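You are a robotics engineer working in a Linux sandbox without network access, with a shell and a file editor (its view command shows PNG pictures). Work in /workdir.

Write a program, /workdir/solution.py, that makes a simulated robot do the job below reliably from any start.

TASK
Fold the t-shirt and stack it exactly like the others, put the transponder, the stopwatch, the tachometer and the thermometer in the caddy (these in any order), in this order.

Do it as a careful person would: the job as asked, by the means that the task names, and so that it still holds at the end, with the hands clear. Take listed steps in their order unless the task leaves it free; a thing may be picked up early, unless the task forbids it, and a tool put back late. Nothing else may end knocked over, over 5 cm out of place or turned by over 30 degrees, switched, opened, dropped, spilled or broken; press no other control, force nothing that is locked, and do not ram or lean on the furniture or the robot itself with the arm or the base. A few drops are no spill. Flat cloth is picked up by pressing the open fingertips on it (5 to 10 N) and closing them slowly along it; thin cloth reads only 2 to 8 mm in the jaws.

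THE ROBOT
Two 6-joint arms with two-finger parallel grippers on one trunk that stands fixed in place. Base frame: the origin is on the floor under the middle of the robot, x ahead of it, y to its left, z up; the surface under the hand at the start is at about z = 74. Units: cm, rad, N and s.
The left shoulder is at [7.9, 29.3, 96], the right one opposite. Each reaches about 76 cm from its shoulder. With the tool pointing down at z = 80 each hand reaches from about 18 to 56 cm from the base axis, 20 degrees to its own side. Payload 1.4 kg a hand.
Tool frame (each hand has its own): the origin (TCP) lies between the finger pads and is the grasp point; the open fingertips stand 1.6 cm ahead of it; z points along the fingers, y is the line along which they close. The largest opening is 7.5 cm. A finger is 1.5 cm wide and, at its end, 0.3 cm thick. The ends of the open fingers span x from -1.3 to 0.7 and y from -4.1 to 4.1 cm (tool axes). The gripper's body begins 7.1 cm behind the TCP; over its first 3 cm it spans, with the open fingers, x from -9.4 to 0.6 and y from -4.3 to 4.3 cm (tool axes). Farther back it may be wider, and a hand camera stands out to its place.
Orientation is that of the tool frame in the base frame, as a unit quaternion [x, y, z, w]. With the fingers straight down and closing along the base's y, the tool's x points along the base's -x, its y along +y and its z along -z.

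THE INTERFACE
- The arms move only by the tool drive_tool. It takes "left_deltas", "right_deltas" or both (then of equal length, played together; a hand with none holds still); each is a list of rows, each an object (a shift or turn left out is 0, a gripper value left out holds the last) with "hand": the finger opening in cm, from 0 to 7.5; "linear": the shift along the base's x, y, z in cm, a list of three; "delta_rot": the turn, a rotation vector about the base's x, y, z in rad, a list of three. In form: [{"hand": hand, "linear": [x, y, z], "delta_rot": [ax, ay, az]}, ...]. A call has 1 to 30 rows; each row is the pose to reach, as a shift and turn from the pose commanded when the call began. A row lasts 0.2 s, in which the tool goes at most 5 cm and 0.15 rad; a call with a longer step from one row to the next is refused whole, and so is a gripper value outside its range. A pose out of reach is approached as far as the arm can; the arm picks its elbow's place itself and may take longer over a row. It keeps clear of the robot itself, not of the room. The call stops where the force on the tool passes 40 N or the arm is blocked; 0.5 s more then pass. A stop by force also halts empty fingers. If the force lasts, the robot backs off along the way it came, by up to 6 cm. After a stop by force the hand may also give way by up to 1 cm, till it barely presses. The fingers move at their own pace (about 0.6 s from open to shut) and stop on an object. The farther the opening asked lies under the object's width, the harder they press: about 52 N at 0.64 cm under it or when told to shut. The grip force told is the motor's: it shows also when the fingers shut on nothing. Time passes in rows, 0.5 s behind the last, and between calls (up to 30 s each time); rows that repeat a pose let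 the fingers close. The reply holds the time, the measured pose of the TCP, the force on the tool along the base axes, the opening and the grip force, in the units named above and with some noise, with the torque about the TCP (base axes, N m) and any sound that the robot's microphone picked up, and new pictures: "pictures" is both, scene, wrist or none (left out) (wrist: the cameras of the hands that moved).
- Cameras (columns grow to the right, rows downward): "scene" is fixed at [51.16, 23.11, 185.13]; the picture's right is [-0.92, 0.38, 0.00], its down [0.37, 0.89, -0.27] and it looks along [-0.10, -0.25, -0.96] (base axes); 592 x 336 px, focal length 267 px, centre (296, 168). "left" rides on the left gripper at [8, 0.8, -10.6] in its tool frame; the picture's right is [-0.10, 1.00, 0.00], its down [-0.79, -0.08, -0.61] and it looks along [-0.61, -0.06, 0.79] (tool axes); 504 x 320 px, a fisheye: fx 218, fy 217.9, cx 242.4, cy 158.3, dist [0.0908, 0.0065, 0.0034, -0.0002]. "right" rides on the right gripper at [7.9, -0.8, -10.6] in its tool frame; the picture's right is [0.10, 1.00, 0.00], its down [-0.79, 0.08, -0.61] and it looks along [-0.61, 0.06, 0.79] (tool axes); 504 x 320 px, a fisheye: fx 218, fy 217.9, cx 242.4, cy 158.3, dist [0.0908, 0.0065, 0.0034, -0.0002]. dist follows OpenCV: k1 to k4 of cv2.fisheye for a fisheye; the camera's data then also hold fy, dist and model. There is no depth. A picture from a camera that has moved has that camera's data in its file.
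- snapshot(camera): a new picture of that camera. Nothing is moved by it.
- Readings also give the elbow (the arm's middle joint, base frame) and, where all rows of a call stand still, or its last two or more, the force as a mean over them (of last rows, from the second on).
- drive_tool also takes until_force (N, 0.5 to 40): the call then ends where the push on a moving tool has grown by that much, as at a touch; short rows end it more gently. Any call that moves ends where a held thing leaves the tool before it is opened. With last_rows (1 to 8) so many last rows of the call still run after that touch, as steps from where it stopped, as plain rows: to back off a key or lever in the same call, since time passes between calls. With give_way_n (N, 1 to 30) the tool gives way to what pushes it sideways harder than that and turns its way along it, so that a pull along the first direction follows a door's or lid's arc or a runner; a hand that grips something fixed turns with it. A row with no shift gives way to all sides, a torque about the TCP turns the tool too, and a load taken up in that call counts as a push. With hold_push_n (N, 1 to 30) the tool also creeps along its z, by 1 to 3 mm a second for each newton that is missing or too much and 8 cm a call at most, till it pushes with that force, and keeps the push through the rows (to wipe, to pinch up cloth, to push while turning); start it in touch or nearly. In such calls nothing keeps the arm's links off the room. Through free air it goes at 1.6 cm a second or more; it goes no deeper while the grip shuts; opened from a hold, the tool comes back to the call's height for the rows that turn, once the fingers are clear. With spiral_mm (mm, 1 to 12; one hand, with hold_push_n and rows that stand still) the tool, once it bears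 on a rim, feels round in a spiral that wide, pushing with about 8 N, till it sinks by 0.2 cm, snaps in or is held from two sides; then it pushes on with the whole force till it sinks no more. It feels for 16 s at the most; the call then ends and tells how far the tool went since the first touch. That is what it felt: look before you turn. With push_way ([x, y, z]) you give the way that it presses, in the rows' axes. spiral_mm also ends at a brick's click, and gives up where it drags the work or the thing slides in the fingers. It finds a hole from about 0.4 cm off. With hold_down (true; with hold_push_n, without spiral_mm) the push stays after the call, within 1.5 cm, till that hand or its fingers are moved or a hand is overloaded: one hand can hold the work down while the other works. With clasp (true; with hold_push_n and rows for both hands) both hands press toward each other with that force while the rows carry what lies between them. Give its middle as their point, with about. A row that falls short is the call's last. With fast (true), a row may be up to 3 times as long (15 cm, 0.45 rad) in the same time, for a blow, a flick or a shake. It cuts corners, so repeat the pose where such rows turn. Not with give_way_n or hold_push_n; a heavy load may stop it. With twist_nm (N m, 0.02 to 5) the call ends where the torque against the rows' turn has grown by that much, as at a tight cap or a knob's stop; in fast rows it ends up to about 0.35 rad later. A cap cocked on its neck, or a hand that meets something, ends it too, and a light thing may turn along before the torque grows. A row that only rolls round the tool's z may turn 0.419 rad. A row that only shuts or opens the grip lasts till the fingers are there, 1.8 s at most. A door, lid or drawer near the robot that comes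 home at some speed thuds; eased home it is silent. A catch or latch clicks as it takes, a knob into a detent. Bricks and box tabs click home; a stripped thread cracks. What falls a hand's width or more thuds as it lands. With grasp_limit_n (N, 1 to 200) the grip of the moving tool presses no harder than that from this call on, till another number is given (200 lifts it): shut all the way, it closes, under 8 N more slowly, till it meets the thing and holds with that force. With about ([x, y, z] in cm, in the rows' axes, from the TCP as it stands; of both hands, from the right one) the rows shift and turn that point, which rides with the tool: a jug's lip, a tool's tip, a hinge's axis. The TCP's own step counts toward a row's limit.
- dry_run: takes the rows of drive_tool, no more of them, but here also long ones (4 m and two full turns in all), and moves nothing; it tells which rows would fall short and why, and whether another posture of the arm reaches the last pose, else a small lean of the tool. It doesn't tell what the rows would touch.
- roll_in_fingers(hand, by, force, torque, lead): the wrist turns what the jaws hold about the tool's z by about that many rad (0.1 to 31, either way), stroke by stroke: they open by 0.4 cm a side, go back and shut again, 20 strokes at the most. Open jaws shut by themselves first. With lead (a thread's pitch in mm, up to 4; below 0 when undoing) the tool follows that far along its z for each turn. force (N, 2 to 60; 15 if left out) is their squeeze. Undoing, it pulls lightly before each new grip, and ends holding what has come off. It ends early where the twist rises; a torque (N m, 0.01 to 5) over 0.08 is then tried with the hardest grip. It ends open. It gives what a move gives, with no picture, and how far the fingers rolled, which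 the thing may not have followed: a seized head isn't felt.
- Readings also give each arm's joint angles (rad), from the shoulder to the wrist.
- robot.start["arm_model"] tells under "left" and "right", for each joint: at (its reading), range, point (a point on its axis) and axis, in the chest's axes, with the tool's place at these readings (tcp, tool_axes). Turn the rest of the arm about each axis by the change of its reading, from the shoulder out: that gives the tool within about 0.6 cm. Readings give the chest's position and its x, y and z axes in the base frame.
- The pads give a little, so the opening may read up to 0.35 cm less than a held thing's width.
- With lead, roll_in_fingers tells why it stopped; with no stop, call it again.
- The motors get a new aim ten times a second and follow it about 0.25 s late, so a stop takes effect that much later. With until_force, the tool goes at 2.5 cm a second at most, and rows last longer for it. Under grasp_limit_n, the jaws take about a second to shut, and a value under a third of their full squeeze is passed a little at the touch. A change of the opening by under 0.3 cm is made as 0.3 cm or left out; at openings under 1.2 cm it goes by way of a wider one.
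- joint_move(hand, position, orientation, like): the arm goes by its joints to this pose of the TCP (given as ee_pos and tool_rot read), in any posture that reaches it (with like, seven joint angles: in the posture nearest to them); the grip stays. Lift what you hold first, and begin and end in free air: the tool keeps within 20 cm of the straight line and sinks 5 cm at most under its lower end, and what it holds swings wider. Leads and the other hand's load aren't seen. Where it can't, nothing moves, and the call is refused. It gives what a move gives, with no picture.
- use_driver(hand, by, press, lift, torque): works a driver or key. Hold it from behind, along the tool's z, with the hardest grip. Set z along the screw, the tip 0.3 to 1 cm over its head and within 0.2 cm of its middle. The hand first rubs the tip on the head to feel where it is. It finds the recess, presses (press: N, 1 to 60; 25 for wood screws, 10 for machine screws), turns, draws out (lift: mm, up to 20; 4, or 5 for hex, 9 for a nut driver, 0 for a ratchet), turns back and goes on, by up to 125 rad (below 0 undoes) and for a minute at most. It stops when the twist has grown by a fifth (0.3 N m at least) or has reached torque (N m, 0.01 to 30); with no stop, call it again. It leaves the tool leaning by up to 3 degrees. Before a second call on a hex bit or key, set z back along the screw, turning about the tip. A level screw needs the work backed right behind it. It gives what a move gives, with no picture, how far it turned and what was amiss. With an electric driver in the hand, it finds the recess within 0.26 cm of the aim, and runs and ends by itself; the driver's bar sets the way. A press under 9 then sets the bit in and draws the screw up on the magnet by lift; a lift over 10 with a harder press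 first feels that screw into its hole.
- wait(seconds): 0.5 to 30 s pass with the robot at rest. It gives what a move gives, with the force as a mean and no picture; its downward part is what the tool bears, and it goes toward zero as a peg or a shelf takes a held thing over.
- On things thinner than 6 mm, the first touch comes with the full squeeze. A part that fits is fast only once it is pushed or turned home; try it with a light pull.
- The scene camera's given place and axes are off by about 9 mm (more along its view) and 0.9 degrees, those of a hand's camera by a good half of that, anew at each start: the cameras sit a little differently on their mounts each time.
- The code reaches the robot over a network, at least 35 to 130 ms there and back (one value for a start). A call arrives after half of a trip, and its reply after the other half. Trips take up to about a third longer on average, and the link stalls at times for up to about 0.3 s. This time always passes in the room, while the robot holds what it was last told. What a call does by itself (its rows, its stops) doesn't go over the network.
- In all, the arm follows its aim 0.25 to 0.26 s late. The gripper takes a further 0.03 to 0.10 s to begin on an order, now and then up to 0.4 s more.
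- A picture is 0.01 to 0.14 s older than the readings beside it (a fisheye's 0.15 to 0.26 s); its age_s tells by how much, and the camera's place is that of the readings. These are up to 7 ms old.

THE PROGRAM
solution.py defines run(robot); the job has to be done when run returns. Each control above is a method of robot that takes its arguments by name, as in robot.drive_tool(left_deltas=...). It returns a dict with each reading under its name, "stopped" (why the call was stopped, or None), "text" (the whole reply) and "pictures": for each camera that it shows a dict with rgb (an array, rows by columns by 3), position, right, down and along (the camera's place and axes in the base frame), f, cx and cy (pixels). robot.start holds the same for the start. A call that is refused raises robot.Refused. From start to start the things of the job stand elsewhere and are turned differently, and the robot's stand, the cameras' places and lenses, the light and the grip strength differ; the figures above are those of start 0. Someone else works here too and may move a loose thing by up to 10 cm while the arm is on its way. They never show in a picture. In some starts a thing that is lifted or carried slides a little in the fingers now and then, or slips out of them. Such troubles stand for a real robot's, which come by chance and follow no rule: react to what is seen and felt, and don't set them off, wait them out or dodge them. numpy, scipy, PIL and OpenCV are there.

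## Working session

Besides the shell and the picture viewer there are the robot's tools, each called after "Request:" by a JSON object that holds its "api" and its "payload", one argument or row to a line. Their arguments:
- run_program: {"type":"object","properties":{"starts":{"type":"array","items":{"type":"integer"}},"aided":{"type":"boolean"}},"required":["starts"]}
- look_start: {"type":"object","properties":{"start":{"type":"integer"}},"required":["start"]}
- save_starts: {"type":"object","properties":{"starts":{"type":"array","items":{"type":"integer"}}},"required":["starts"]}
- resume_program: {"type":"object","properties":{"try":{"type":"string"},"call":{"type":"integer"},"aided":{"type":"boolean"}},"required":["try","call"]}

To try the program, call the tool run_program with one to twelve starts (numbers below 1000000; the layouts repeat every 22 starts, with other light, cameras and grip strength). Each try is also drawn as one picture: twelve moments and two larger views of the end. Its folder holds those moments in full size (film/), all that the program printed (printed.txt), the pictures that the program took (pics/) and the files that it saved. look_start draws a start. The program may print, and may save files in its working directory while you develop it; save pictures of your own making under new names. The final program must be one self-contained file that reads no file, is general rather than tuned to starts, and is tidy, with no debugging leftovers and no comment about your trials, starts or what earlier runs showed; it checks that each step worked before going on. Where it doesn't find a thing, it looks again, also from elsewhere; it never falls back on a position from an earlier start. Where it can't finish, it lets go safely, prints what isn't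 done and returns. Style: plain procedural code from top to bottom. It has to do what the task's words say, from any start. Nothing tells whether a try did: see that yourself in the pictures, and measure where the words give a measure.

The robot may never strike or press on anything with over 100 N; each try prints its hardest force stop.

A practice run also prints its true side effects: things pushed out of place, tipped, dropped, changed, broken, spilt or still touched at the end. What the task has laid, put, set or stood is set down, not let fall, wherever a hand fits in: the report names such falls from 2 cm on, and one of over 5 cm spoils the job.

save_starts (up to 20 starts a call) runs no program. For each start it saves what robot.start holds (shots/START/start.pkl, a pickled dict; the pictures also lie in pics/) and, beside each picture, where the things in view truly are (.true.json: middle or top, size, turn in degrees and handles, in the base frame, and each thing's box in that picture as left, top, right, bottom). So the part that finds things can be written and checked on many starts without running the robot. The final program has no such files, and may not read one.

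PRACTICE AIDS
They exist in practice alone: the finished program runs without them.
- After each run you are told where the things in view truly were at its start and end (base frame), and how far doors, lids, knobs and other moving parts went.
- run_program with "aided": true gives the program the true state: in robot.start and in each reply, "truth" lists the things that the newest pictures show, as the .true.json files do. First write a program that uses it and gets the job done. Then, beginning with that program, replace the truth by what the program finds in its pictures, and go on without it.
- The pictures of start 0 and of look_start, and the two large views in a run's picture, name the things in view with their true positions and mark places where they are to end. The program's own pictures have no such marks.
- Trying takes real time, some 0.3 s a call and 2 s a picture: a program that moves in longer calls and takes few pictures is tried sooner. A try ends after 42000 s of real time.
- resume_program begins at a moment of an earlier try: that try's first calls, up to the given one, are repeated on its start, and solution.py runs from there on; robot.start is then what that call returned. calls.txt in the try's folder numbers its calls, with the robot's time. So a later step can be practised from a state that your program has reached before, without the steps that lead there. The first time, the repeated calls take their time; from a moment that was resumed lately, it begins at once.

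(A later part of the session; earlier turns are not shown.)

```bash
cd /workdir && cat src/h_spread.py
```

```text
# ---------------------------------------------------------------- spreading the shirt

HANG_Z = 135.0
CHEST_X = 43.0
# Where the flat shirt is gripped, an outside point nearest to that place, and the middle of the rim that shows it.
GRIPS = {"hem corner": [(13.9, 2.0), (21.0, -5.0), HEM_CORNER], "hem fold": [(7.2, 2.8), (7.2, -1.0), HEM_CORNER],
         "sleeve": [(21.0, 36.2), (25.0, 42.5), CUFF_TOP], "shoulder": [(17.0, 38.8), (19.5, 43.0), (3, 45)],
         "yoke": [(11.3, 41.5), (13.4, 46.3), (3, 45)], "shoulder fold": [(7.5, 43.1), (9.0, 47.2), (3, 45)]}


def watch_pose(rig, side):
    return pose_at(side, [33, rig["middle"] + 23 * SIGN[side], 98], -0.7 * SIGN[side], 0.9)


def hanging_length(picture, top):
    """How far the cloth in a hand's picture hangs down below the point top."""
    mask = morph(colour_mask(cv2.blur(balanced(picture), (3, 3)), "cloth"), cv2.MORPH_OPEN, 1)
    eye, forward, lengths = picture["position"], unit((top - picture["position"]) * [1, 1, 0]), [25]
    for patch in patches(mask, 60):
        d = rays(picture, pixels_of(patch))
        points = eye + d * ((top - eye) @ forward / np.maximum(d @ forward, 0.01))[:, None]
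        if np.median(np.linalg.norm(points[:, :2] - top[:2], axis=1)) < 11:
            lengths.append(top[2] - points[:, 2].min())
    return min(max(lengths), 54)


def corners_of(rig, mask):
    """Places where the cloth's edge juts out, and how sharply; far ones count more, as they hung free when laid."""
    outline, corners = outline_of(mask), []
    fullness = cv2.filter2D(mask.astype(np.float32), -1, disc(5 / CELL) / disc(5 / CELL).sum())
    score = (0.004 * np.minimum(outline[:, 0], 62) - np.maximum(value_at(fullness, outline), 0.25)
             + 0.01 * np.minimum(np.linalg.norm(outline - PLAN[mask].mean(0), axis=1), 14)
             - 0.1 * np.maximum(4 - table_gaps(rig, outline), 0))
    for point, _ in rig["failed grips"][-6:]:
        score[np.linalg.norm(outline - point[:2], axis=1) < 6] -= 0.15
    for _ in range(6):
        corners.append((outline[score.argmax()], score.max()))
        score[np.linalg.norm(outline - corners[-1][0], axis=1) < 7] -= 1
    return corners


def pick_up_corner(rig, mask, passed_over):
    """One hand takes a corner of the heap, but none of so many best ones. Gives that hand, or None."""
    for corner, _ in corners_of(rig, mask)[passed_over:]:
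        spot = edge_spot(rig, mask, corner, HEAP)
        plans = {s: plan_pinch(rig, {s: spot}, HEAP) for s in SIDES}
        side = min(SIDES, key=lambda s: plans[s][1])
        if plans[side][1] < 2:
            break
    return side if pinch(rig, {side: spot}, plans[side][0], HEAP) else None


def take_far_end(rig, holder):
    """The holder hangs the shirt up and trails its end over the table, where the other hand takes it.

    Gives the length of cloth between the hands, or None."""
    taker = OTHER[holder]
    top, away = np.array([47, rig["middle"] + 7 * SIGN[taker], HANG_Z]), np.array([0, SIGN[holder], 0])
    rising = at_height((rig["aim"][holder][0] * 2 + top) / 3, max(rig["aim"][holder][0][2], TABLE + 26))
    drive(rig, stage({holder: pose_at(holder, rising), taker: parked(rig, taker)}),
          stage({holder: pose_at(holder, top), taker: watch_pose(rig, taker)}, {taker: 7}, hold=2))
    if holding(rig) != [holder]:
        return None
    length = hanging_length(take_picture(rig, taker), fingertip(measured(rig, holder)))
    end = at_height(top + 30 * away, TABLE + max(length - 19, 8))
    drive(rig, stage({holder: pose_at(holder, at_height(top + away, TABLE + length + 2))}),
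          stage({holder: pose_at(holder, end, -0.8 * SIGN[holder])}, step=4))
    mask = shirt_mask(rig, take_picture(rig, "scene"))[0]
    if mask is None or holding(rig) != [holder]:
        return None
    spots = {taker: edge_spot(rig, mask, end - 200 * away, HEAP)}
    return length - 2.5 if pinch(rig, spots, plan_pinch(rig, spots, HEAP)[0], HEAP) else None


def trailing(drop):
    """How a hand trails so much hanging cloth onto the table: rows of way still to go, height, lean ahead and pace."""
    top = min(drop + 15, 53)
    return np.array([(drop + 13, top, 0, 3), (drop + 10, top - 4, 0, 3.5), (drop + 4.5, drop + 1, 0, 4.4),
                     (drop / 2 + 0.5, drop / 2, 0.2, 4.4), (5, 5.5, 0.45, 4), (0, 2.2, 0.6, 2)])


def doubling(turning):
    """Likewise for a shirt held by a fold line: its low side is trailed so far back, and its middle laid over that."""
    return np.array([(turning - 31, 38.3, 0, 2.5), (turning - 27, 34.3, 0, 2), (turning - 12, 20.3, 0, 3.3),
                     (turning - 2, 16.5, 0, 3), (turning, 15.8, 0, 0.8), (13.5, 14.4, 0.1, 3), (7.5, 4.8, 0.3, 3.3),
                     (0, 2.5, 0.4, 1.8)])


def lay_out(ends, profiles, travel, yaws, final_yaws):
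    """The path on which the hands follow their profiles, till the fingertips are at their ends."""
    path = [{} for _ in profiles["left"]]
    for s in SIDES:
        for i, (back, height, lead, _) in enumerate(profiles[s]):
            point = at_height(ends[s], TABLE + height) - back * level(travel)
            point[0] = np.clip(point[0], NEAREST_X, 73.5 - 1.5 * i)
            path[i][s] = held(point, yaws[s] if height > 6 else final_yaws[s], travel, lead)
    return path


def open_up(rig, holder):
    """From a hold in one hand: takes the shirt by two far ends, pulls it open and lays it down."""
    for last in (False, False, True):
        span = take_far_end(rig, holder)
        if span is None:
            return put_down(rig)
        taker = OTHER[holder]
        lifted = {taker: held([47, rig["middle"] + (span - 25) * SIGN[taker], TABLE + 32], -SIGN[taker]),
                  holder: held([47, rig["middle"] + 21 * SIGN[holder], TABLE + 32], -SIGN[holder])}
        if span > 43 or last:
            break
        glide(rig, [lifted], 4.8)
        let_go(rig, {holder: [0, 6 * SIGN[holder], 0]})
        holder = taker
    yaws = {s: -1.2 * SIGN[s] for s in SIDES}
    paths = [lay_out({s: [27, rig["middle"] + SIGN[s] * width / 2] for s in SIDES}, dict.fromkeys(SIDES, trailing(24)),
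                     np.pi, yaws, yaws) for width in (span, min(span, 43))]
    if glide(rig, [lifted] + paths[0][1:4] + paths[1][4:], 4.4):
        return let_go(rig, dict.fromkeys(SIDES, 5 * level(np.pi)))
    return put_down(rig)


def awkwardness(rig, frame):
    """How badly a flat shirt lies with its collar to the left: askew, too near or far, or with no room to grip it."""
    fingers = placed(frame, [(-7.2, -2.4), (7.2, -2.4), (-9.3, 48), (9.3, 48), (17.6, -1.7)])
    crowding = np.append(np.maximum(2 - table_gaps(rig, placed(frame, SHIRT_RIM[0][::4])), 0) / 2,
                         np.maximum(3.2 - table_gaps(rig, fingers), 0))
    return (crowding ** 2).sum() + 40 * frame[2] ** 2 + 0.1 * (placed(frame, [0, 36])[0] - CHEST_X) ** 2


def best_place(rig):
    """The frame in which the flat shirt lies best."""
    frames = [np.append([CHEST_X + x, rig["middle"] + y] - placed([0, 0, angle], [0, 36]) * [1, 0.62], angle)
              for x in (0, 2, 4) for y in sorted(np.arange(-6, 6.1, 0.5), key=abs) for angle in 0.06 * np.arange(-4, 5)]
    return min(frames, key=lambda frame: awkwardness(rig, frame))


def choose_lay(rig, lays, most):
    """The lay that costs least, the arms' strain included, with its twist and the axes for its pinch; or None."""
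    best = {"cost": most}
    for lay in sorted(lays, key=lambda lay: lay["cost"])[:11]:
        spots, ends = lay["spots"], lay["ends"]
        twist = wrapped(angle_of(ends["left"] - ends["right"]) - angle_of(spots["left"][0] - spots["right"][0]))
        crossing = sum(max(-SIGN[s] * bearing(s, spots[s][0]) - 1.15, 0) for s in SIDES)
        stretch = sum(max(np.hypot(*(spots[s][0] - ARM_BASE[s])[:2]) - 65, 0) for s in SIDES)
        cost = lay["cost"] + 0.1 * twist ** 2 + 20 * max(abs(twist) - 2.1, 0) + 4 * crossing + 0.5 * min(stretch, 4)
        if cost < best["cost"]:
            plan, strain = plan_pinch(rig, spots, SHEET, dict.fromkeys(SIDES, twist))
            if strain < 3.5 and cost + 0.6 * strain < best["cost"]:
                best = dict(lay, cost=cost + 0.6 * strain, twist=twist, plan=plan)
    return best if "plan" in best else None


def lay_anew(rig, lay):
    """Hangs up the shirt that is pinched at the lay's two spots, and lays it down. True if it was held to the end."""
    spots, plan, twist, travel = lay["spots"], lay["plan"], lay["twist"], lay["travel"]
    folds, line = lay["name"] == "fold", angle_of(lay["ends"]["left"] - lay["ends"]["right"])
    skew = {s: 0 if folds else (yaw_of(plan[s]) + twist - travel) % np.pi - np.pi / 2 for s in SIDES}
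    yaws = {s: yaw_of(plan[s]) + twist - skew[s] for s in SIDES}
    final_yaws = {s: yaws[s] + skew[s] * (1 - 2 * lay["over"]) for s in SIDES}
    path = lay_out(lay["ends"], lay["profiles"], travel, yaws, final_yaws)
    for wishes, s in itertools.product(path if folds else [], SIDES):
        wishes[s] = wishes[s][0], turn(0.7 * SIGN[s] * level(line + np.pi / 2)) @ wishes[s][1]
    start, top = (np.mean([points[s][0] for s in SIDES], 0) for points in (spots, path[0]))
    lift = []
    for share, height in ((0.02, 0.15), (0.3, 0.5), (0.75, 0.95)):
        arms = {s: (1 - height) * turn(share * twist * UP) @ (spots[s][0] - start)
                + height * turn((share - 1) * twist * UP) @ (path[0][s][0] - top) for s in SIDES}
        lift.append({s: held(start + [share, share, height] * (top - start) + arms[s],
                             yaw_of(plan[s]) + share * (twist - skew[s])) for s in SIDES})
    if not glide(rig, lift + path, (4, 4.8, 4.8, *lay["profiles"]["left"][:, 3])):
        put_down(rig)
        return False
    let_go(rig, {s: 3 * SIGN[s] * level(line) if folds else 5.5 * level(travel) for s in SIDES})
    return True


def grip_on(rig, mask, frame, name, side):
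    """A grip on one side of the shirt: its spot, its place on the flat shirt, and the doubt that it lies cleanly."""
    place, target, centre = np.array(GRIPS[name]) * [side, 1]
    local, misfit = fit_stretch(mask, centre, 10.5, frame)
    local = local if misfit < 0.24 else frame
    spot = edge_spot(rig, mask, placed(local, target), SHEET)
    off = seen_from(local, spot[0]) - place
    return {"spot": spot, "place": place + np.clip(off, -5, 5), "frame": local,
            "doubt": min(10 * max(misfit - 0.14, 0) + 0.3 * max(np.linalg.norm(off) - 1.5, 0), 4)}


def lay_by(name, cost, grips, goal, mirror, travel, profile):
    """A lay that brings the left and the right hand's grips, pulled taut, to their places in the goal frame."""
    places = [grip["place"] * [mirror, 1] for grip in grips]
    ends, apart = placed(goal, places), np.linalg.norm(grips[0]["spot"][0] - grips[1]["spot"][0])
    length = np.linalg.norm(ends[0] - ends[1])
    span = max(np.clip(apart + 3, length - 3.7, length + 0.3), apart) + 3.3 * (name == "fold")
    return {"name": name, "cost": cost, "travel": travel, "over": mirror < 0, "angle": goal[2],
            "spots": {s: grip["spot"] for s, grip in zip(SIDES, grips)},
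            "ends": {s: ends.mean(0) + SIGN[s] * span / 2 * unit(ends[0] - ends[1]) for s in SIDES},
            "profiles": {s: profile(abs(u), v) for s, (u, v) in zip(SIDES, places)}}


def shortfall(a, b):
    """How much nearer two grips lie to each other than on the flat shirt, beyond what a wrinkle explains."""
    return max(np.linalg.norm(a["place"] - b["place"]) - np.linalg.norm(a["spot"][0] - b["spot"][0]) - 3, 0)


def fold_lay(rig, mask, frame, grips, print_middle):
    """The lay that takes the flat shirt by its far fold line, and tucks both sides under."""
    ends, goal, outline = [grips["shoulder fold", 1], grips["hem fold", 1]], rig["place"], outline_of(mask)
    far_side = outline[np.all(seen_from(frame, outline) * [1, -1] > [10, -35], axis=1)]
    front_shifted = 16 - np.linalg.norm(far_side - print_middle, axis=1).min(initial=16)
    astray = sum(abs(grips[name, 1]["place"][0] - GRIPS[name][0][0]) for name in ("shoulder fold", "hem fold"))
    cost = (0.5 + 1.2 * (ends[0]["doubt"] + ends[1]["doubt"]) + 0.8 * shortfall(*ends) + max(astray - 0.8, 0)
            + 0.3 * (grips["hem corner", -1]["doubt"] + grips["shoulder fold", -1]["doubt"])
            + 0.1 * grips["sleeve", 1]["doubt"] + max(1450 - area_of(mask), 0) / 60 + 1.5 * front_shifted)
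    return lay_by("fold", cost, ends, goal, 1, goal[2], lambda u, v: doubling(23 + 0.075 * v))


def side_lay(rig, cost, ends, side):
    """The lay that takes the shirt by both ends of this side, and trails it toward the robot, collar to the left."""
    return lay_by("side", cost, ends, rig["place"], -side, rig["place"][2] + np.pi, lambda u, v: trailing(16.5 + u))


def lays_by_shape(rig, mask, white, frame, done):
    """The ways to lay a shirt whose shape is known; each costs about the number of lays that it leaves to do."""
    grips = {(name, side): grip_on(rig, mask, frame, name, side) for name in GRIPS for side in (1, -1)}
    neck_doubt, lays = min(grips["shoulder fold", side]["doubt"] for side in (1, -1)), []
    collar_near, collar_far = np.array([[66, rig["middle"] + 2, np.pi / 2], [24, rig["middle"] - 2, -np.pi / 2]])
    printed = white & (np.linalg.norm(PLAN - placed(frame, PRINT_MIDDLE), axis=2) < 10)
    face_up, far_shoulder = area_of(printed) > 8, placed(grips["shoulder fold", 1]["frame"], [15, 37])
    if face_up and np.cos(frame[2] - rig["place"][2]) > 0.7 and value_at(mask, far_shoulder):
        lays.append(fold_lay(rig, mask, frame, grips, hull_centre(PLAN[printed])))
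    for side in (1, -1):
        upper = "shoulder" if grips["shoulder", side]["doubt"] < 1 else "sleeve"
        ends = [grips[upper, side], grips["hem corner", side]]
        cost = (3 - (face_up == (side < 0)) + 0.1 * ends[0]["doubt"] + min(0.5 * ends[1]["doubt"] ** 2, 2)
                + 0.1 * shortfall(*ends) + 0.35 * neck_doubt + (side < 0) * face_up * min(neck_doubt, 1))
        lays.append(side_lay(rig, cost, ends, side))
        for name, extra, weight in (("yoke", 0, 0.9), ("sleeve", 0.7, 0.3)):
            ends = [grips[name, side], grips[name, -side]]
            cost = 4.2 - (face_up == (side > 0)) + extra + weight * (ends[0]["doubt"] + ends[1]["doubt"])
            lays.append(lay_by("top", cost, ends, collar_near, side, np.pi, lambda u, v: trailing(v)))
        ends = [grips["hem corner", side], grips["hem corner", -side]]
        cost = (4.4 - (face_up == (side < 0)) + 0.4 * (ends[0]["doubt"] + ends[1]["doubt"]) + 0.2 * shortfall(*ends)
                - np.clip(neck_doubt - 0.8, 0, 1.3))
        if np.sin(frame[2]) > -0.7:
            lays.append(lay_by("hem", cost, ends, collar_far, -side, np.pi, lambda u, v: trailing(45 - v)))
    # Laid by a diagonal, the shirt shows one sleeve far off, and the hem corner below that is its near end.
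    outline, side = outline_of(mask), max((1, -1), key=lambda side: grips["sleeve", side]["spot"][0][0])
    from_neck = np.linalg.norm(outline - placed(frame, NECK), axis=1)
    if np.sin(frame[2]) < -0.5 and grips["hem corner", side]["doubt"] > 3 and neck_doubt < 1 and from_neck.max() > 33:
        tail = {"spot": edge_spot(rig, mask, outline[from_neck.argmax()], SHEET),
                "place": np.array(GRIPS["hem corner"][0]) * [side, 1]}
        lays.append(side_lay(rig, 1.5, [grips["sleeve", side], tail], side))
    # Each lay by a side shifts the shirt's front against its back; hanging it by the shoulders undoes that.
    shifts = (done[-1] == "side") * (1 + (done[-2:][0] in ("side", "fold")))
    for lay in lays:
        repeats = done[-7:].count(lay["name"])
        lay["cost"] += 0.25 * max(repeats - 2, 0) + 1.2 * shifts if lay["name"] == "side" else 0.4 * repeats
    return [lay for lay in lays if lay["over"] or lay["name"] != done[-1]]


def lays_by_corners(rig, mask):
    """The ways to lay the half open shirt by two corners that may be the ends of one of its sides."""
    lays = []
    for (a, sharp_a), (b, sharp_b) in itertools.combinations(corners_of(rig, mask), 2):
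        spots = dict(zip(SIDES, (edge_spot(rig, mask, point, SHEET) for point in sorted((a, b), key=lambda p: -p[1]))))
        span = np.linalg.norm(spots["left"][0] - spots["right"][0])
        if 24 < span < 42:
            lays.append({"name": "guess", "cost": -1 - 10 * (sharp_a + sharp_b) + 0.08 * abs(span - 34), "spots": spots,
                         "ends": {s: np.array([26, rig["middle"] + SIGN[s] * span / 2]) for s in SIDES},
                         "profiles": dict.fromkeys(SIDES, trailing(34)), "travel": np.pi, "over": False, "angle": None})
    return lays
```

```bash
cd /workdir && cat src/i_fold.py src/z_run.py src/var.py src/dbg.py
```

```text
# ---------------------------------------------------------------- folding and stacking the shirt

STACKINGS, LAYS = 8, 80
BANDS = np.arange(5, 42, 6)
CREASE = 23.5
PILE_EDGES = np.array([12.2, 10.75])
# The way of the fingertips' middle over the pile, and where the top shirt's print is to lie then.
ONTO_PILE = [(11.5, -0.8, 28), (12.5, -0.8, 24), (6, -0.7, 20.5), (-3.3, -0.4, 10), (-8, -0.2, 5.5), (-9.8, -0.1, 2.8)]
PRINT_ON_PILE, PRINT_LEVEL, PRINT_SKEW = np.array([0.0, -2.8, 0.0]), PILE_TOP + 2.8, 0.058


def leniency(rig):
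    """The factor on all tolerances, which grows as the lays are used up."""
    return 1 + (LAYS - rig["lays left"]) / 60


def print_frame(points):
    """The middle of the shirt's print and its slant, from its points in a frame that is about upright."""
    m = cv2.moments(cv2.convexHull(np.asarray(points, np.float32)))
    return np.append(hull_centre(points), np.arctan2(2 * m["mu11"], m["mu20"] - m["mu02"]) / 2 - PRINT_SKEW)


def edges_of(mask, frame):
    """Where the cloth ends to the near and the far side of the frame's middle line, from the hem to the shoulders."""
    u, v = seen_from(frame, outline_of(mask)).T
    return np.array([[side * np.max(side * u[np.abs(v - band) < 2], initial=0) for band in BANDS] for side in (-1, 1)])


def read_strip(rig, mask, white):
    """The frame of the shirt with its sides folded under, its print's slant, and whether it is fit to be stacked."""
    local, misfit = fit_stretch(mask, NECK, 8, rig["place"])
    slope, foot = np.polyfit(BANDS, edges_of(mask, rig["place"]).mean(0), 1)
    frame = np.append(placed(rig["place"], [foot, 0]), rig["place"][2] - np.arctan(slope))
    off = seen_from(frame, placed(local, NECK)) - NECK
    frame[:2] = placed(frame, [0, off[1]])
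    if area_of(white) < 46:
        return frame, 0.0, False
    (u, v), halves = seen_from(frame, outline_of(mask)).T, np.abs(edges_of(mask, frame))
    astray, _, slant = print_frame(seen_from(frame, PLAN[patches(white)[0]]))
    return frame, slant, (misfit < 0.32 and abs(off[0]) < 1.7 and np.abs(u).max() < 12.5 and halves.min() > 7
                          and v.min() < 2 and np.percentile(v, 8) < 3 and 8.6 < halves[:, 3:].mean() < 11.3
                          and max(abs(astray) / 1.25, abs(slant - 0.06) / 0.115) < leniency(rig))


def next_lay(rig, mask, white, done, angle, strip=None):
    """The lay that brings the shirt on best, or None if it has to be opened from one corner."""
    frame, score = match_shirt(mask, angle) if strip is None else (strip, 1)
    area, lay = area_of(mask), None
    in_vain = min(done[::-1].index(name) for name in ("open", "fold") if name in done)
    most = 9 if in_vain < 6 else 7.8 - 0.7 * in_vain
    if (area > 1280 or area > 950 and (score > 0.58 or angle is not None)
            or area > 650 and (score == 1 or fit_stretch(mask, NECK, 12)[1] < NECK_SEEN)):
        lay = choose_lay(rig, [lay for lay in lays_by_shape(rig, mask, white, frame, done)
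                               if strip is None or lay["name"] == "side" and lay["over"]], most)
    if not lay and area > 650 and done[-1] != "guess" and in_vain < 6:
        lay = choose_lay(rig, lays_by_corners(rig, mask), most)
    return lay


def fold_sides(rig):
    """Spreads the shirt, and lays it face up with its sides folded under. Gives that strip's mask, frame, slant."""
    done, angle = ["open"], None
    while rig["lays left"]:
        rig["lays left"] -= 1
        mask, white = look_at_shirt(rig, 1.2 if done[-1] == "fold" else 0.5)
        strip, slant, neat = read_strip(rig, mask, white) if done[-1] == "fold" else (None, 0.0, False)
        if neat:
            return mask, strip, slant
        lay = next_lay(rig, mask, white, done, angle, strip)
        if lay and pinch(rig, lay["spots"], lay["plan"], SHEET):
            name, angle = (lay["name"], lay["angle"]) if lay_anew(rig, lay) else ("open", None)
            done.append(name)
        elif not lay and (holder := pick_up_corner(rig, mask, done[1:][-5:].count("open") % 3)):
            open_up(rig, holder)
            done, angle = done + ["open"], None
    raise GivenUp("the shirt could not be spread and folded")


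def pinch_middle(rig, mask, frame, slant):
    """Pinches up a ridge across the strip at both its edges; the right hand goes first and leans aside for the left."""
    spots = {s: (at_height(placed(frame, [u, CREASE + slant * u]), TOUCH_LEVEL), frame[2] + np.pi / 2)
             for s, u in zip(SIDES, edges_of(mask, frame)[:, 3] + [LAYERS["bite"], -LAYERS["bite"]])}
    poses = {s: arranged(rig, {s: (spots[s][0], tool_axes(frame[2], 0.45 * (s == "left")))}, even=7, square=2)[0][s]
             for s in SIDES}
    aside = arranged(dict(rig, aim=poses), {"right": (spots["right"][0] + 2 * UP, poses["right"][1])}, caution=0.5)[0]
    plan = {s: poses[s][1] for s in SIDES}
    return (pinch(rig, {"right": spots["right"]}, plan, LAYERS)
            and drive(rig, stage({"right": aimed(rig, "right", aside["right"])}))
            and pinch(rig, {"left": spots["left"]}, plan, LAYERS))


def stack_strip(rig, mask, frame, slant):
    """Lifts the strip at its middle, so that it hangs in two, and trails it onto the pile. True if it did."""
    def both(middle, z, share):
        return {s: (at_height(placed([*middle, frame[2] + share * twist], [-SIGN[s] * span / 2, 0]), z),
                    tool_axes(frame[2] + share * twist, 0.1 + 0.25 * SIGN[s])) for s in SIDES}

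    pile = np.array(rig["boxes"]["pile"])
    twist = wrapped(pile[2] - np.pi / 2 - frame[2])
    if pinch_middle(rig, mask, frame, slant):
        tips = np.array([true_tip(rig, s)[:2] for s in SIDES])
        span, above, beside = np.linalg.norm(tips[0] - tips[1]) + 1.0, tips.mean(0), placed(pile, [10, 14])
        carry = [both(above, TABLE + 10, 0.05), both(above, TABLE + 27, 0.15), both(above, PILE_TOP + 28, 0.35),
                 both((above + beside) / 2, PILE_TOP + 30, 0.65), both(beside, PILE_TOP + 30, 0.95)]
        lay = [both(np.maximum(placed(pile, place), [NEAREST_X - 0.7, -np.inf]), PILE_TOP + height, 1)
               for *place, height in ONTO_PILE]
        if (drive(rig, *way_through(rig, carry + lay[:1], (2.5, 3.5, 3, 3.5, 3.5, 2.5)), stage(hold=8))
                and glide(rig, lay[1:], (1.5, 2, 2.5, 2, 1.2))):
            let_go(rig, {s: 4.5 * SIGN[s] * level(pile[2] + np.pi / 2) for s in SIDES}, 2.4)
            return True
    put_down(rig)
    return False


def look_along_edge(rig, side):
    """A picture from above the pile's left (1) or right (-1) edge."""
    pile = np.array(rig["boxes"]["pile"])
    above = within_reach("right", at_height(placed(pile, [-2.5, 0.8 + side * PILE_EDGES[1]]), PILE_TOP + 16),
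                         tool_axes(pile[2], -0.25))
    withdraw(rig, {"left": parked(rig, "left"), "right": aimed(rig, "right", above)}, {"right": 7.5})
    return take_picture(rig, "right")


def bulge(rig, picture, way):
    """How far the cloth juts out that way beyond the pile's edge, and how far ahead of the pile's middle it does."""
    pile = np.array(rig["boxes"]["pile"])
    cloth = colour_mask(plan_view(picture, PILE_TOP + 1), "cloth") & covered(placed(pile, CORNERS * (PILE_EDGES + 7)))
    for patch in patches(morph(cloth, cv2.MORPH_OPEN, 2))[:1]:
        outline = seen_from(pile, outline_of(patch))
        beyond = outline @ way - PILE_EDGES @ np.abs(way)
        return beyond.max(), np.median(outline[beyond > beyond.max() - 0.6, 0])
    return np.inf, 0


def brush_in(rig, side, jut, ahead, depth):
    """Strokes a bulge at the pile's side up and so far in over its edge, with both open fingers."""
    pile = np.array(rig["boxes"]["pile"])
    way = [(jut + 2.2, 9), (jut + 2.2, -1), (1.6, -0.3), (-0.6, 1), (-depth, 1.3), (2, 1.3), (3.5, 9)]
    points = [at_height(placed(pile, [np.clip(ahead, -5, 6), side * (PILE_EDGES[1] + out)]), PILE_TOP + up)
              for out, up in way]
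    stages = way_through(rig, [{"right": held(point, pile[2] + side * np.pi / 2)} for point in points],
                         (4.8, 2.5, 1.2, 1, 1, 1.5, 4))
    drive(rig, stage(hands={"right": 5.5 if depth < 1 else 3.5}), *stages[:5])
    drive(rig, *stages[5:])


def square_up(rig):
    """Strokes in what bulges out at the pile's sides. Gives how far the cloth then juts out on the left and right."""
    for depth in (0.8, 1.7, 2.6, None):
        bulges = {side: bulge(rig, look_along_edge(rig, side), [0, side]) for side in (1, -1)}
        sides = [side for side in bulges if 1.3 < bulges[side][0] < 4.5]
        if not (depth and sides):
            break
        for side in sides:
            brush_in(rig, side, *bulges[side], depth)
    return [jut for jut, _ in bulges.values()]


def crease_depth(rig, picture):
    """How much darker than the rest the shadows are that lie between the top shirt's print and its collar."""
    rgb, chest = plan_view(picture, PRINT_LEVEL), placed(np.array(rig["boxes"]["pile"]), CORNERS * [5, 6.5] + [4, 0])
    red = cv2.blur(rgb[..., 0], (3, 3))[covered(chest) & morph(colour_mask(rgb, "cloth"), cv2.MORPH_ERODE, 2)]
    return 1 - np.percentile(red, 5) / np.percentile(red, 70) if len(red) else 1.0


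def print_offset(rig, picture):
    """How far the top shirt's print is shifted and turned; where the picture hides it, it is sought from elsewhere."""
    pile = np.array(rig["boxes"]["pile"])
    views = [("scene", parked(rig, "right")), ("right", pose_at("right", at_height(pile, TABLE + 29), 0))]
    while (outline := find_mark(picture, "print", pile)) is None:
        if not views:
            return np.full(3, np.inf)
        camera, pose = views.pop(0)
        withdraw(rig, {"right": pose})
        picture = take_picture(rig, camera)
    pixels = project(picture, np.insert(outline, 2, TABLE + MARK_HEIGHT["print"], axis=1))
    return print_frame(seen_from(pile[:3] - np.pi / 2 * UP, on_level(picture, pixels, PRINT_LEVEL))) - PRINT_ON_PILE


def lies_neatly(rig):
    """Squares up the top shirt. True if it is then smooth, nothing juts out and its print lies like the others'."""
    left, right = square_up(rig)
    overview(rig)
    picture = take_picture(rig, "scene")
    flaws = [left / 1.6, right / 1.6, (left + right) / 2.7, bulge(rig, picture, [1, 0])[0] / 2,
             crease_depth(rig, picture) / 0.27, *np.abs(print_offset(rig, picture)) / [2.0, 2.1, 0.115]]
    return max(flaws) < leniency(rig)


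def take_off_pile(rig):
    """The right hand lifts the shirt off the pile again, and it is opened on the table. True if it got hold of it."""
    pile = np.array(rig["boxes"]["pile"])
    for place in ([6, -4], [0, 0], [0, 6], [-3, -6], [7, 5]):
        spots = {"right": (at_height(placed(pile, place), PILE_TOP + 0.6), pile[2] + np.pi / 2)}
        if pinch(rig, spots, plan_pinch(rig, spots, SHEET)[0], SHEET):
            drive(rig, stage({"right": pose_at("right", at_height(placed(pile, [6, 3]), PILE_TOP + 44))}, step=4))
            open_up(rig, "right")
            return True
    return False


def fold_shirt(rig):
    """Folds and stacks the shirt, and begins anew where that has not come out neatly."""
    rig["place"] = best_place(rig)
    for attempt in range(STACKINGS):
        if stack_strip(rig, *fold_sides(rig)):
            if lies_neatly(rig):
                return
            if attempt == STACKINGS - 1 or not take_off_pile(rig):
                break
    raise GivenUp("the shirt is not neatly folded on the pile")


# ---------------------------------------------------------------- the job


def run(robot):
    rig = {"robot": robot, "reply": robot.start, "boxes": {"plate": ROBOT_PLATE, "bound": (0, 300, 0, 1, 1, 0)},
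           "shut on cloth": set(), "failed grips": [], "lays left": LAYS,
           "fixes": {"scene": np.zeros(6), "left": np.zeros(15), "right": np.zeros(15)}}
    rig["aim"] = {s: measured(rig, s) for s in SIDES}
    try:
        survey(rig)
    except GivenUp as reason:
        print("Nothing is done:", reason)
        return
    for step in (make_room, fold_shirt, fill_caddy):
        try:
            step(rig)
        except GivenUp as reason:
            print("Not done:", reason)
    overview(rig)
MODE='full'; REAL_LIMIT=10500
def variant(i): pass
def experiment(robot):
    import base64
    rig=pickle.loads(base64.b64decode(RIG)); rig.update(robot=robot); rig['lays left']=80; DBG['rig']=rig; rig['reply']=robot.wait(seconds=0.5)
    if MODE=='nudge': return lies_neatly(rig)
    if MODE=='items': return fill_caddy(rig)
    if MODE=='stack':
        mask,white=look_at_shirt(rig,1.2); strip=mask,*read_strip(rig,mask,white)[:2]
    else: strip=fold_sides(rig)
    if MODE!='fold' and stack_strip(rig,*strip): lies_neatly(rig)

import builtins, pickle, time, types, traceback
np.set_printoptions(precision=1, suppress=True, linewidth=170, legacy='1.25')
DBG = dict(t0=time.time(), n=0, truth=None)
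def note(*a):
    with open('log.txt', 'a') as f: builtins.print(*a, file=f)
def spy(robot):
    DBG['start'] = robot.start; DBG['t0'] = time.time()
    def wrap(name):
        def call(**k):
            try: r = getattr(robot, name)(**k)
            except robot.Refused: note('REFUSED !!', traceback.format_exc()[-300:]); raise
            DBG['calls'] = DBG.get('calls', 0) + 1
            if name == 'dry_run':
                if 'every row' not in r['text']: note('DRY', r['text'][:150])
                return r
            DBG['n'] += 1
            who = '/'.join(f.name for f in traceback.extract_stack()[:-1] if f.filename == spy.__code__.co_filename and f.name not in ('run', 'traced', 'drive', 'main', 'fold_shirt', 'raw_picture', 'take_picture', '<dictcomp>', '<listcomp>'))
            extra = [l[:170] for l in r['text'].split('\n') if not l.startswith(('left_', 'right_', 'chest', 't:', 'stops so')) and 'joints allow' not in l]
            line = f"#{DBG['n']} t={r.get('t')} real={time.time()-DBG['t0']:.0f} {who}"
            for s in SIDES:
                if s + '_deltas' in k:
                    line += f" {s[0].upper()}{np.array(r[s+'_ee_pos'])} F{np.array(r[s+'_ft_force']).round().astype(int)} g{r[s+'_finger_gap']}/{r[s+'_finger_force']:.0f}"
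            note(line, ' !! ' + str(extra) if extra and name != 'snapshot' else '')
            for x in r.get('truth') or []:
                if 'own_corners' in x and x['name'].startswith('orange') and r['pictures']: DBG['truth'] = x
            save(dict(r, who=who, n=DBG['n'], args=k, call=DBG['calls'], **({'rig': {a: b for a, b in DBG['rig'].items() if a not in ('robot', 'reply')}} if name == 'snapshot' and 'middle' in DBG.get('rig', {}) else {}))); DBG['last'] = r
            if name == 'snapshot' and k['camera'] == 'scene' and time.time() - DBG['t0'] > REAL_LIMIT and not DBG.get('folded') and 'fold_sides/look_at_shirt' in who: raise GivenUp('time')
            return r
        return call
    def save(r):
        r = dict(r, pictures={c: dict(p, rgb=cv2.imencode('.png', p['rgb'], [cv2.IMWRITE_PNG_COMPRESSION, 1])[1]) for c, p in r['pictures'].items()})
        with open('log.pkl', 'ab') as f: pickle.dump(r, f)
    save(dict(robot.start, who='start', n=0, args={}))
    return types.SimpleNamespace(start=robot.start, Refused=robot.Refused, **{n: wrap(n) for n in ('drive_tool', 'snapshot', 'wait', 'dry_run', 'joint_move')})
def brief():
    t = DBG['truth']
    return t and ' '.join(f"{n}{np.array(p)}" for n, p in zip('ABCDN', t['own_corners'] + [t['neck']])) + f" top {t['top_z']} open {t['lies_open']}"
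def trace(name, after=None, before=None):
    plain = globals()[name]
    def traced(*a, **k):
        if before: before(*a, **k)
        r = plain(*a, **k)
        if after:
            try: after(r, *a, **k)
            except Exception: note('TRACE !!', traceback.format_exc()[-200:])
        return r
    globals()[name] = traced
def strip_note(r, rig, mask, white):
    frame = r[0]; local, misfit = fit_stretch(mask, NECK, 8, rig['place']); u, v = seen_from(frame, outline_of(mask)).T; h = np.abs(edges_of(mask, frame))
    note('STRIP', r[2], 'print', print_frame(seen_from(frame, PLAN[patches(white)[0]])) * [1, 1, 57.3] if white.any() else None, h[0], h[1], 'neck', round(misfit, 2), seen_from(frame, placed(local, NECK)) - NECK, 'v', np.percentile(v, [0, 8, 100]), 'umax', round(np.abs(u).max(), 1), 'white', area_of(white))
def lay_note(lay, *a):
    DBG['folded'] = bool(lay) and lay['name'] == 'fold'
    if lay: note('RELAY', lay['name'], lay['ends'], round(lay['travel'], 1), lay['over'], 'cost', round(lay['cost'], 2))
def boxes(rig, names): return [f"{n[:3]}{np.array(rig['boxes'][n][:3])}" for n in names]
def install():
    trace('survey', lambda r, rig: note('BOX', *boxes(rig, rig['boxes']), 'middle', round(rig['middle'], 1)), lambda rig: DBG.update(rig=rig))
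    trace('look_at_shirt', lambda r, *a: note('LOOK', 'area', area_of(r[0]), 'white', area_of(r[1]), brief()))
    trace('match_shirt', lambda r, *a: note('MATCH', r[0].round(2).tolist(), 'agree', round(float(r[1]), 2)))
    trace('read_strip', strip_note); trace('next_lay', lay_note); trace('lays_by_shape', lambda r, *a: note('LAYS', *[f"{l['name']}{'*' * int(l['over'])}:{l['cost']:.1f}" for l in r]))
    trace('pinch', lambda r, *a: r or note('NO PINCH'), lambda rig, spots, plan, kind: note('PINCH', {s: (spots[s][0][:2], round(spots[s][1], 2), plan[s][:, 2].round(2).tolist(), round(yaw_of(plan[s]), 2)) for s in spots}))
    trace('lay_anew', lambda r, *a: r or note('NO LAY !!')); trace('stack_strip', lambda r, *a: note('STACKED', r))
    trace('take_far_end', lambda r, *a: note('LENGTH', r))
    trace('bulge', lambda r, rig, p, way: note('BULGE', way, np.array(r))); trace('square_up', lambda r, *a: note('JUTS', np.array(r)))
    trace('crease_depth', lambda r, *a: note('CREASE', round(float(r), 2))); trace('print_offset', lambda r, *a: note('PRINT', r * [1, 1, 57.3]))
    trace('lies_neatly', lambda r, *a: note('END', r, brief()))
    trace('look_at_instruments', lambda r, rig: note('ITEMS', *boxes(rig, sorted(r) + ['caddy'])))
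    trace('look_closely', lambda r, rig, n: note('CLOSE', r, *boxes(rig, [n])))
    trace('plan_grip', lambda r, rig, n: note('GRIP', n, r and (r[0], r[1][:, 2].round(2).tolist(), round(wrapped(yaw_of(r[1]) - rig['boxes'][n][2]), 2), r[2], round(r[3], 1))))
    trace('take_instrument', lambda r, rig, n: note('TAKEN', n, r is not None))
    trace('set_down', lambda r, rig, axes, point, yaw: note('SET', r, point, true_tip(rig, 'left')))
plain_run = run
def run(robot):
    install(); robot = spy(robot)
    return plain_run(robot) if MODE == 'full' else experiment(robot)
```

```bash
cd /workdir && cat src/k_items.py
```

```text
# ---------------------------------------------------------------- the instruments

HALF_SIZE = {"tachometer": (3.2, 1.7), "transponder": (1.7, 1.3), "thermometer": (3.3, 1.4), "stopwatch": (2.6, 2.4)}
SLOTS = {"transponder": (3.6, -4.1), "thermometer": (3.2, 2.0), "stopwatch": (-2.6, -3.9), "tachometer": (-3.2, 3.2)}
CARRY_HEIGHT = 4.6


def behind_arm(rig, picture, point):
    """True if the left arm hides something round this point from the scene camera."""
    balls, way = arm_balls("left", measured(rig, "left")) - picture["position"], unit(point - picture["position"])
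    return "side" not in picture and (np.linalg.norm(np.cross(balls, way), axis=1) - RADII).min() < 2.5


def locate_instruments(rig, picture):
    """Updates the boxes of the instruments that the picture shows whole, and gives their names."""
    outlines = {name: outline for name in SLOTS if (outline := find_mark(picture, name)) is not None
                and not behind_arm(rig, picture, mark_place(name, outline))}
    for name, outline in outlines.items():
        _, _, angle, length, width, top = box_round(outline, TABLE + 2)
        if name == "stopwatch":
            display = morph(covered(outline), cv2.MORPH_ERODE, 3) & ~colour_mask(plan_view(picture, TABLE + 1), name)
            for patch in patches(display, 20)[:1]:
                angle, width, length = box_round(PLAN[patch], top)[2:5]
        rig["boxes"][name] = (*hull_centre(outline), angle + np.pi / 2 * (width > length), *HALF_SIZE[name], top)
    return set(outlines)


def look_at_instruments(rig):
    """Finds the instruments and the caddy from above, or else with the left hand's camera. Gives the names seen."""
    overview(rig)
    picture = take_picture(rig, "scene")
    rig["boxes"]["caddy"] = caddy = find_caddy(picture) or rig["boxes"]["caddy"]
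    seen = locate_instruments(rig, picture)
    for x, y, z in ((caddy[0] - 4, -3, 22), (38, -6, 24), (50, -9, 20), (46, 3, 18), (40, -30, 26)):
        if len(seen) < len(SLOTS):
            drive(rig, *free_way(rig, {"left": pose_at("left", [x, caddy[1] + y, TABLE + z])}, {"left": 7.5}, 2))
            seen |= locate_instruments(rig, take_picture(rig, "left"))
    return seen


def boxes_beside(rig, name):
    """All that an instrument and the fingers on it have to keep clear of, with the caddy as its four walls."""
    caddy = np.array(rig["boxes"]["caddy"])
    walls = [(*placed(caddy, 7.8 * level(angle)[:2]), caddy[2] + angle, 0.2, 8, CADDY_TOP)
             for angle in np.pi / 2 * np.arange(4)]
    return walls + [(*box[:2], caddy[2], *box[3:]) if other == "stopwatch" else box
                    for other, box in rig["boxes"].items() if other not in (name, "caddy")]


def hand_corners(pose, gap):
    """The two fingertips and the corners of the gripper's body at this opening."""
    half = [(-0.3, gap / 2 + 0.35, 1.6), (0, gap / 2 + 2.7, -6.4), (-8, gap / 2 + 2.7, -6.4), (-9.4, 4.3, -7.1),
            (-9.4, 4.3, -10.1)]
    return pose[0] + np.array([(x, sign * y, z) for x, y, z in half for sign in (1, -1)]) @ pose[1].T


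def plan_grip(rig, name):
    """How to grip an instrument: the fingertips' point, the tool's axes, their tilt aside, and the opening; or None."""
    box, others, best = rig["boxes"][name], boxes_beside(rig, name), (np.inf, None)
    near_end = 0.55 * box[3] * level(box[2]) * np.sign(level(box[2]) @ (ARM_BASE["left"] - at_height(box, TABLE)))
    for tilt, spare, quarter, skew, lean in itertools.product((0, 0.17, -0.17, 0.3, -0.3), (2.6, 1.5), range(4),
                                                              0.18 * np.arange(-4, 5), 0.12 * np.arange(-2, 8)):
        width = 2 * box[4 - quarter % 2]
        gap = min(width / np.cos(skew) + abs(skew) + spare, 7.5)
        cost = ((1 if name == "stopwatch" else 4) * skew ** 2 + 2 * (lean - 0.05) ** 2 - 2 * min(lean, 0)
                + 18 * tilt ** 2 + 0.1 * width + 2 * max(width - 4.8, 0) + 0.6 * (2.6 - spare) + 0.5 * (lean > 0.4))
        axes = tool_axes(box[2] + quarter * np.pi / 2 + skew, lean) @ turn([tilt, 0, 0])
        point = (at_height(box, TOUCH_LEVEL + abs(tilt) * width / 2) + 1.5 * axes[2, 1] * axes[:, 1] * [1, 1, 0]
                 + near_end * (lean > 0.4 and box[3] > 3 and quarter % 2 == 0))
        pose = tip_pose(point, axes)
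        q, margin = joints_for("left", pose[0] - rig["fixes"]["left"][12:], axes)
        if margin > 0.03 and cost < best[0]:
            corners = np.vstack([hand_corners(pose, gap), hand_corners(pose, (gap + width) / 2)[:2],
                                 hand_corners(pose, width)[:2]])
            cost += (0.03 * q[5] ** 2 + 3 * max(EASY_ELBOW - q[2], 0) + 20 * max(0.12 - margin, 0)
                     + failed_before(rig, pose) + 3 * (np.maximum(1.2 - box_gaps(others, corners), 0) ** 2).sum()
                     + 9 * max(0.6 - box_gaps([rig["boxes"]["bound"]], corners).min(), 0)
                     + 2 * (np.maximum(0.8 - room_gaps(others, arm_balls("left", pose)), 0) ** 2).sum())
            best = min(best, (cost, (point, axes, tilt, gap)), key=lambda option: option[0])
    return best[1]


def left_at(rig, point, axes, height=0.0, force=0.0):
    return {"left": aimed(rig, "left", tip_pose(point + height * UP, axes), force)}


def touch_down(rig, point, axes, firmly=False):
    """Lowers the left fingertips onto the point from just above it. False if they meet something else."""
    point = point + np.clip(point - true_tip(rig, "left"), -1, 1) * [0.6, 0.6, 0]
    return (drive(rig, stage(left_at(rig, point, axes, 0.2), step=0.9),
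                  stage(left_at(rig, point, axes, 0, 3.5 if firmly else 2), hold=1))
            and true_tip(rig, "left")[2] < point[2] + (1.5 if firmly else 1))


def open_and_rise(rig, gap):
    point, axes = true_tip(rig, "left"), rig["aim"]["left"][1]
    drive(rig, stage(hands={"left": min(gap, 7.5)}, hold=1), stage(shifted(rig, ["left"], 4.5 * UP), step=1.5),
          stage(left_at(rig, point + max(30 - point[0], 0) * level(0), axes, 14)), grasp_limit_n=200)


def look_closely(rig, name):
    """Finds an instrument with the left hand's camera, else gives None.

    Where a flat view puts it farther than the one before, the hand is lower than reckoned: gives by how much."""
    before, picture = np.array(rig["boxes"][name][:2]), take_picture(rig, "left")
    if name not in locate_instruments(rig, picture):
        return None
    box, eye = rig["boxes"][name], picture["position"]
    slope, off = (box[:2] - eye[:2]) / (eye[2] - TABLE - MARK_HEIGHT[name]), box[:2] - before
    sag = slope @ off * (slope @ slope) / ((slope @ slope) ** 2 + 1) if np.linalg.norm(off) < 3.5 else 0.0
    rig["boxes"][name] = (*(box[:2] - sag * slope), *box[2:])
    return sag


def take_instrument(rig, name):
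    """The left hand looks closely at an instrument, grips it and lifts it. Gives axes that hold it level, or None."""
    for distance in (9, 13, 9):
        plan = plan_grip(rig, name)
        if plan is None:
            return None
        point, axes, _, gap = plan
        above = point - distance * axes[:, 2]
        above[1] -= max(2.5 - box_gaps([rig["boxes"]["bound"]], hand_corners(tip_pose(above, axes), 7.5)).min(), 0)
        drive(rig, *free_way(rig, left_at(rig, above, axes), {"left": 7.5}))
        sag = look_closely(rig, name)
        if sag is not None and np.linalg.norm(point[:2] - rig["boxes"][name][:2]) < 2.5:
            break
    point, axes, tilt, gap = plan_grip(rig, name) or plan
    if sag is None and not failed_before(rig, tip_pose(point, axes)):
        rig["failed grips"].append(tip_pose(point, axes))
        return None
    point, retry = point + (sag or 0) * UP, any(np.linalg.norm(place - point) < 4 for place, _ in rig["failed grips"])
    if (drive(rig, stage(hands={"left": gap}), stage(left_at(rig, point, axes, 4), step=2, hold=1))
            and touch_down(rig, point, axes, retry) and drive(rig, stage(hands={"left": 0}, hold=1), grasp_limit_n=30)
            and 1.2 < opening(rig, "left") < gap - 0.7
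            and drive(rig, stage(left_at(rig, at_height(point, TOUCH_LEVEL), axes, CARRY_HEIGHT), step=1.7))):
        rig["failed grips"] = [grip for grip in rig["failed grips"] if np.linalg.norm(grip[0] - point) > 7]
        return axes @ turn([-tilt, 0, 0])
    rig["failed grips"].append(tip_pose(point, axes))
    open_and_rise(rig, gap)
    return None


def set_down(rig, axes, point, yaw):
    """Carries the instrument low to this point and lowers it there, or just beside it. False if there is no room."""
    start, caddy = at_height(true_tip(rig, "left"), TOUCH_LEVEL), rig["boxes"]["caddy"]
    aside = np.minimum(start, [np.inf, start[1] + box_gaps([rig["boxes"]["bound"]], [start])[0] - 11, np.inf])
    inward = unit(at_height(caddy, point[2]) - point)
    height = CARRY_HEIGHT + 0.7 * (box_gaps([caddy], [start, point]).min() < 0)
    stages = [stage(left_at(rig, place, axes, height), step=2) for place in (start, aside)]
    axes = turn((yaw - yaw_of(axes)) * UP) @ axes
    wall_gap = (box_gaps([rig["boxes"]["bound"]], arm_balls("left", tip_pose(point, axes))) - RADII).min()
    axes = turn(np.clip((2.3 - wall_gap) / 22, 0, 0.12) * level(0)) @ axes
    if box_gaps([caddy], [point])[0] < 0 < box_gaps([caddy], [start])[0]:
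        gate = at_height(placed(np.array(caddy), [CADDY_HALF[0] + 4, 0]), CADDY_TOP + 3.3)
        stages.append(stage(left_at(rig, gate, axes), step=2.5))
    for place in point + np.outer([0, 1, -0.8], inward):
        if (drive(rig, *stages, stage(left_at(rig, place, axes, height), step=2.5, hold=1))
                and touch_down(rig, place, axes) or opening(rig, "left") < 1.2):
            return True
        stages = []
    return False


def set_aside(rig, name, axes):
    """Sets the held instrument down on a free spot, or else where it was."""
    for spot in (free_spot(rig, name)[0], (*rig["boxes"][name][:2], yaw_of(axes))):
        if set_down(rig, axes, at_height(spot, TOUCH_LEVEL), spot[2]):
            break
    open_and_rise(rig, opening(rig, "left") + 2)


def room_round(rig, name, frames):
    """The gaps that an instrument in each of these frames, with the fingers beside it, leaves to all else."""
    (length, width), others = HALF_SIZE[name], boxes_beside(rig, name)
    points = np.vstack([rim(CORNERS * [length + 0.5, width])[0], CORNERS * [0.8, width + 1.2]])
    return np.array([box_gaps(others, np.insert(placed(frame, points), 2, TABLE - 9, axis=1)).min()
                     for frame in frames])


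def free_spot(rig, name):
    """The roomiest place for an instrument within easy reach and out of the shirt's way, and the room round it."""
    frames = np.array([[x, y, bearing("left", (x, y)) / 2] for x in np.arange(rig["boxes"]["caddy"][0] + 12, 63)
                       for y in rig["middle"] + np.arange(31, 56)])
    gaps = np.minimum(room_round(rig, name, frames) - 0.5, box_gaps([rig["boxes"]["bound"]], frames) - 8.5)
    best = np.argmax(np.minimum(gaps, 2.5) - 0.02 * np.linalg.norm(frames[:, :2] - rig["boxes"][name][:2], axis=1)
                     - 0.15 * np.maximum(np.linalg.norm(frames[:, :2] - ARM_BASE["left"][:2], axis=1) - 50, 0))
    return frames[best], gaps[best]


def free_slot(rig, name):
    """The place in the caddy, near the instrument's own, where it lies clear of the walls and the others."""
    caddy, room = np.array(rig["boxes"]["caddy"]), 5.9 - HALF_SIZE[name][1]
    places = np.mgrid[-room:room:25j, -4.8:3.7:0.4].reshape(2, -1).T
    gaps = room_round(rig, name, np.insert(placed(caddy, places), 2, caddy[2] + np.pi / 2, axis=1))
    return placed(caddy, places[np.argmax(np.minimum(gaps, 0.9) - 0.15 * np.linalg.norm(places - SLOTS[name], axis=1))])


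def make_room(rig):
    """Moves aside the instruments that lie where the shirt will be spread."""
    for _ in range(5):
        seen = look_at_instruments(rig)
        edges = {name: placed(np.array(rig["boxes"][name]), CORNERS * HALF_SIZE[name])[:, 1].min() for name in seen}
        names = [name for name in seen if edges[name] < rig["middle"] + 28 and free_spot(rig, name)[1] > 0.5]
        if not names:
            return
        name = min(names, key=edges.get)
        axes = take_instrument(rig, name)
        if axes is not None:
            set_aside(rig, name, axes)


def overhang(rig, name):
    """How far an instrument reaches out over the caddy's floor; below 0 it lies inside."""
    ends = placed(np.array(rig["boxes"][name]), CORNERS * [HALF_SIZE[name][0] + 0.7 * (name == "thermometer"), 0.5])
    return np.abs(seen_from(np.array(rig["boxes"]["caddy"]), ends)).max() - CADDY_HALF[0]


def fill_caddy(rig):
    """Puts the instruments in the caddy; one that is gripped at a slant is first set down nearer and gripped anew."""
    tries, drifts, last = dict.fromkeys(SLOTS, 0), [np.zeros(2)], {}
    while True:
        seen = look_at_instruments(rig)
        drifts += [rig["boxes"][name][:2] - place[:2] for name, place in last.items()
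                   if name in seen and np.linalg.norm(rig["boxes"][name][:2] - place[:2]) < 2.5] * 2
        outside = [name for name in SLOTS if name not in seen or overhang(rig, name) > 0.15 * tries[name] - 0.15]
        names, last = [name for name in outside if name in seen and tries[name] < 10], {}
        if not names:
            break
        name = min(names, key=lambda name: tries[name] - 0.5 * (overhang(rig, name) < 6))
        tries[name] += 1
        axes, caddy = take_instrument(rig, name), np.array(rig["boxes"]["caddy"])
        if axes is None:
            continue
        slot = at_height(free_slot(rig, name) - np.mean(drifts, 0), TOUCH_LEVEL + 0.4)
        if -0.38 < axes[2, 0] < 0.05 and set_down(rig, axes, slot, caddy[2] + np.pi / 2):
            last = {name: true_tip(rig, "left")}
            open_and_rise(rig, opening(rig, "left") + 1.4)
        else:
            set_aside(rig, name, axes)
    if outside:
        raise GivenUp("not in the caddy: " + ", ".join(outside))
```

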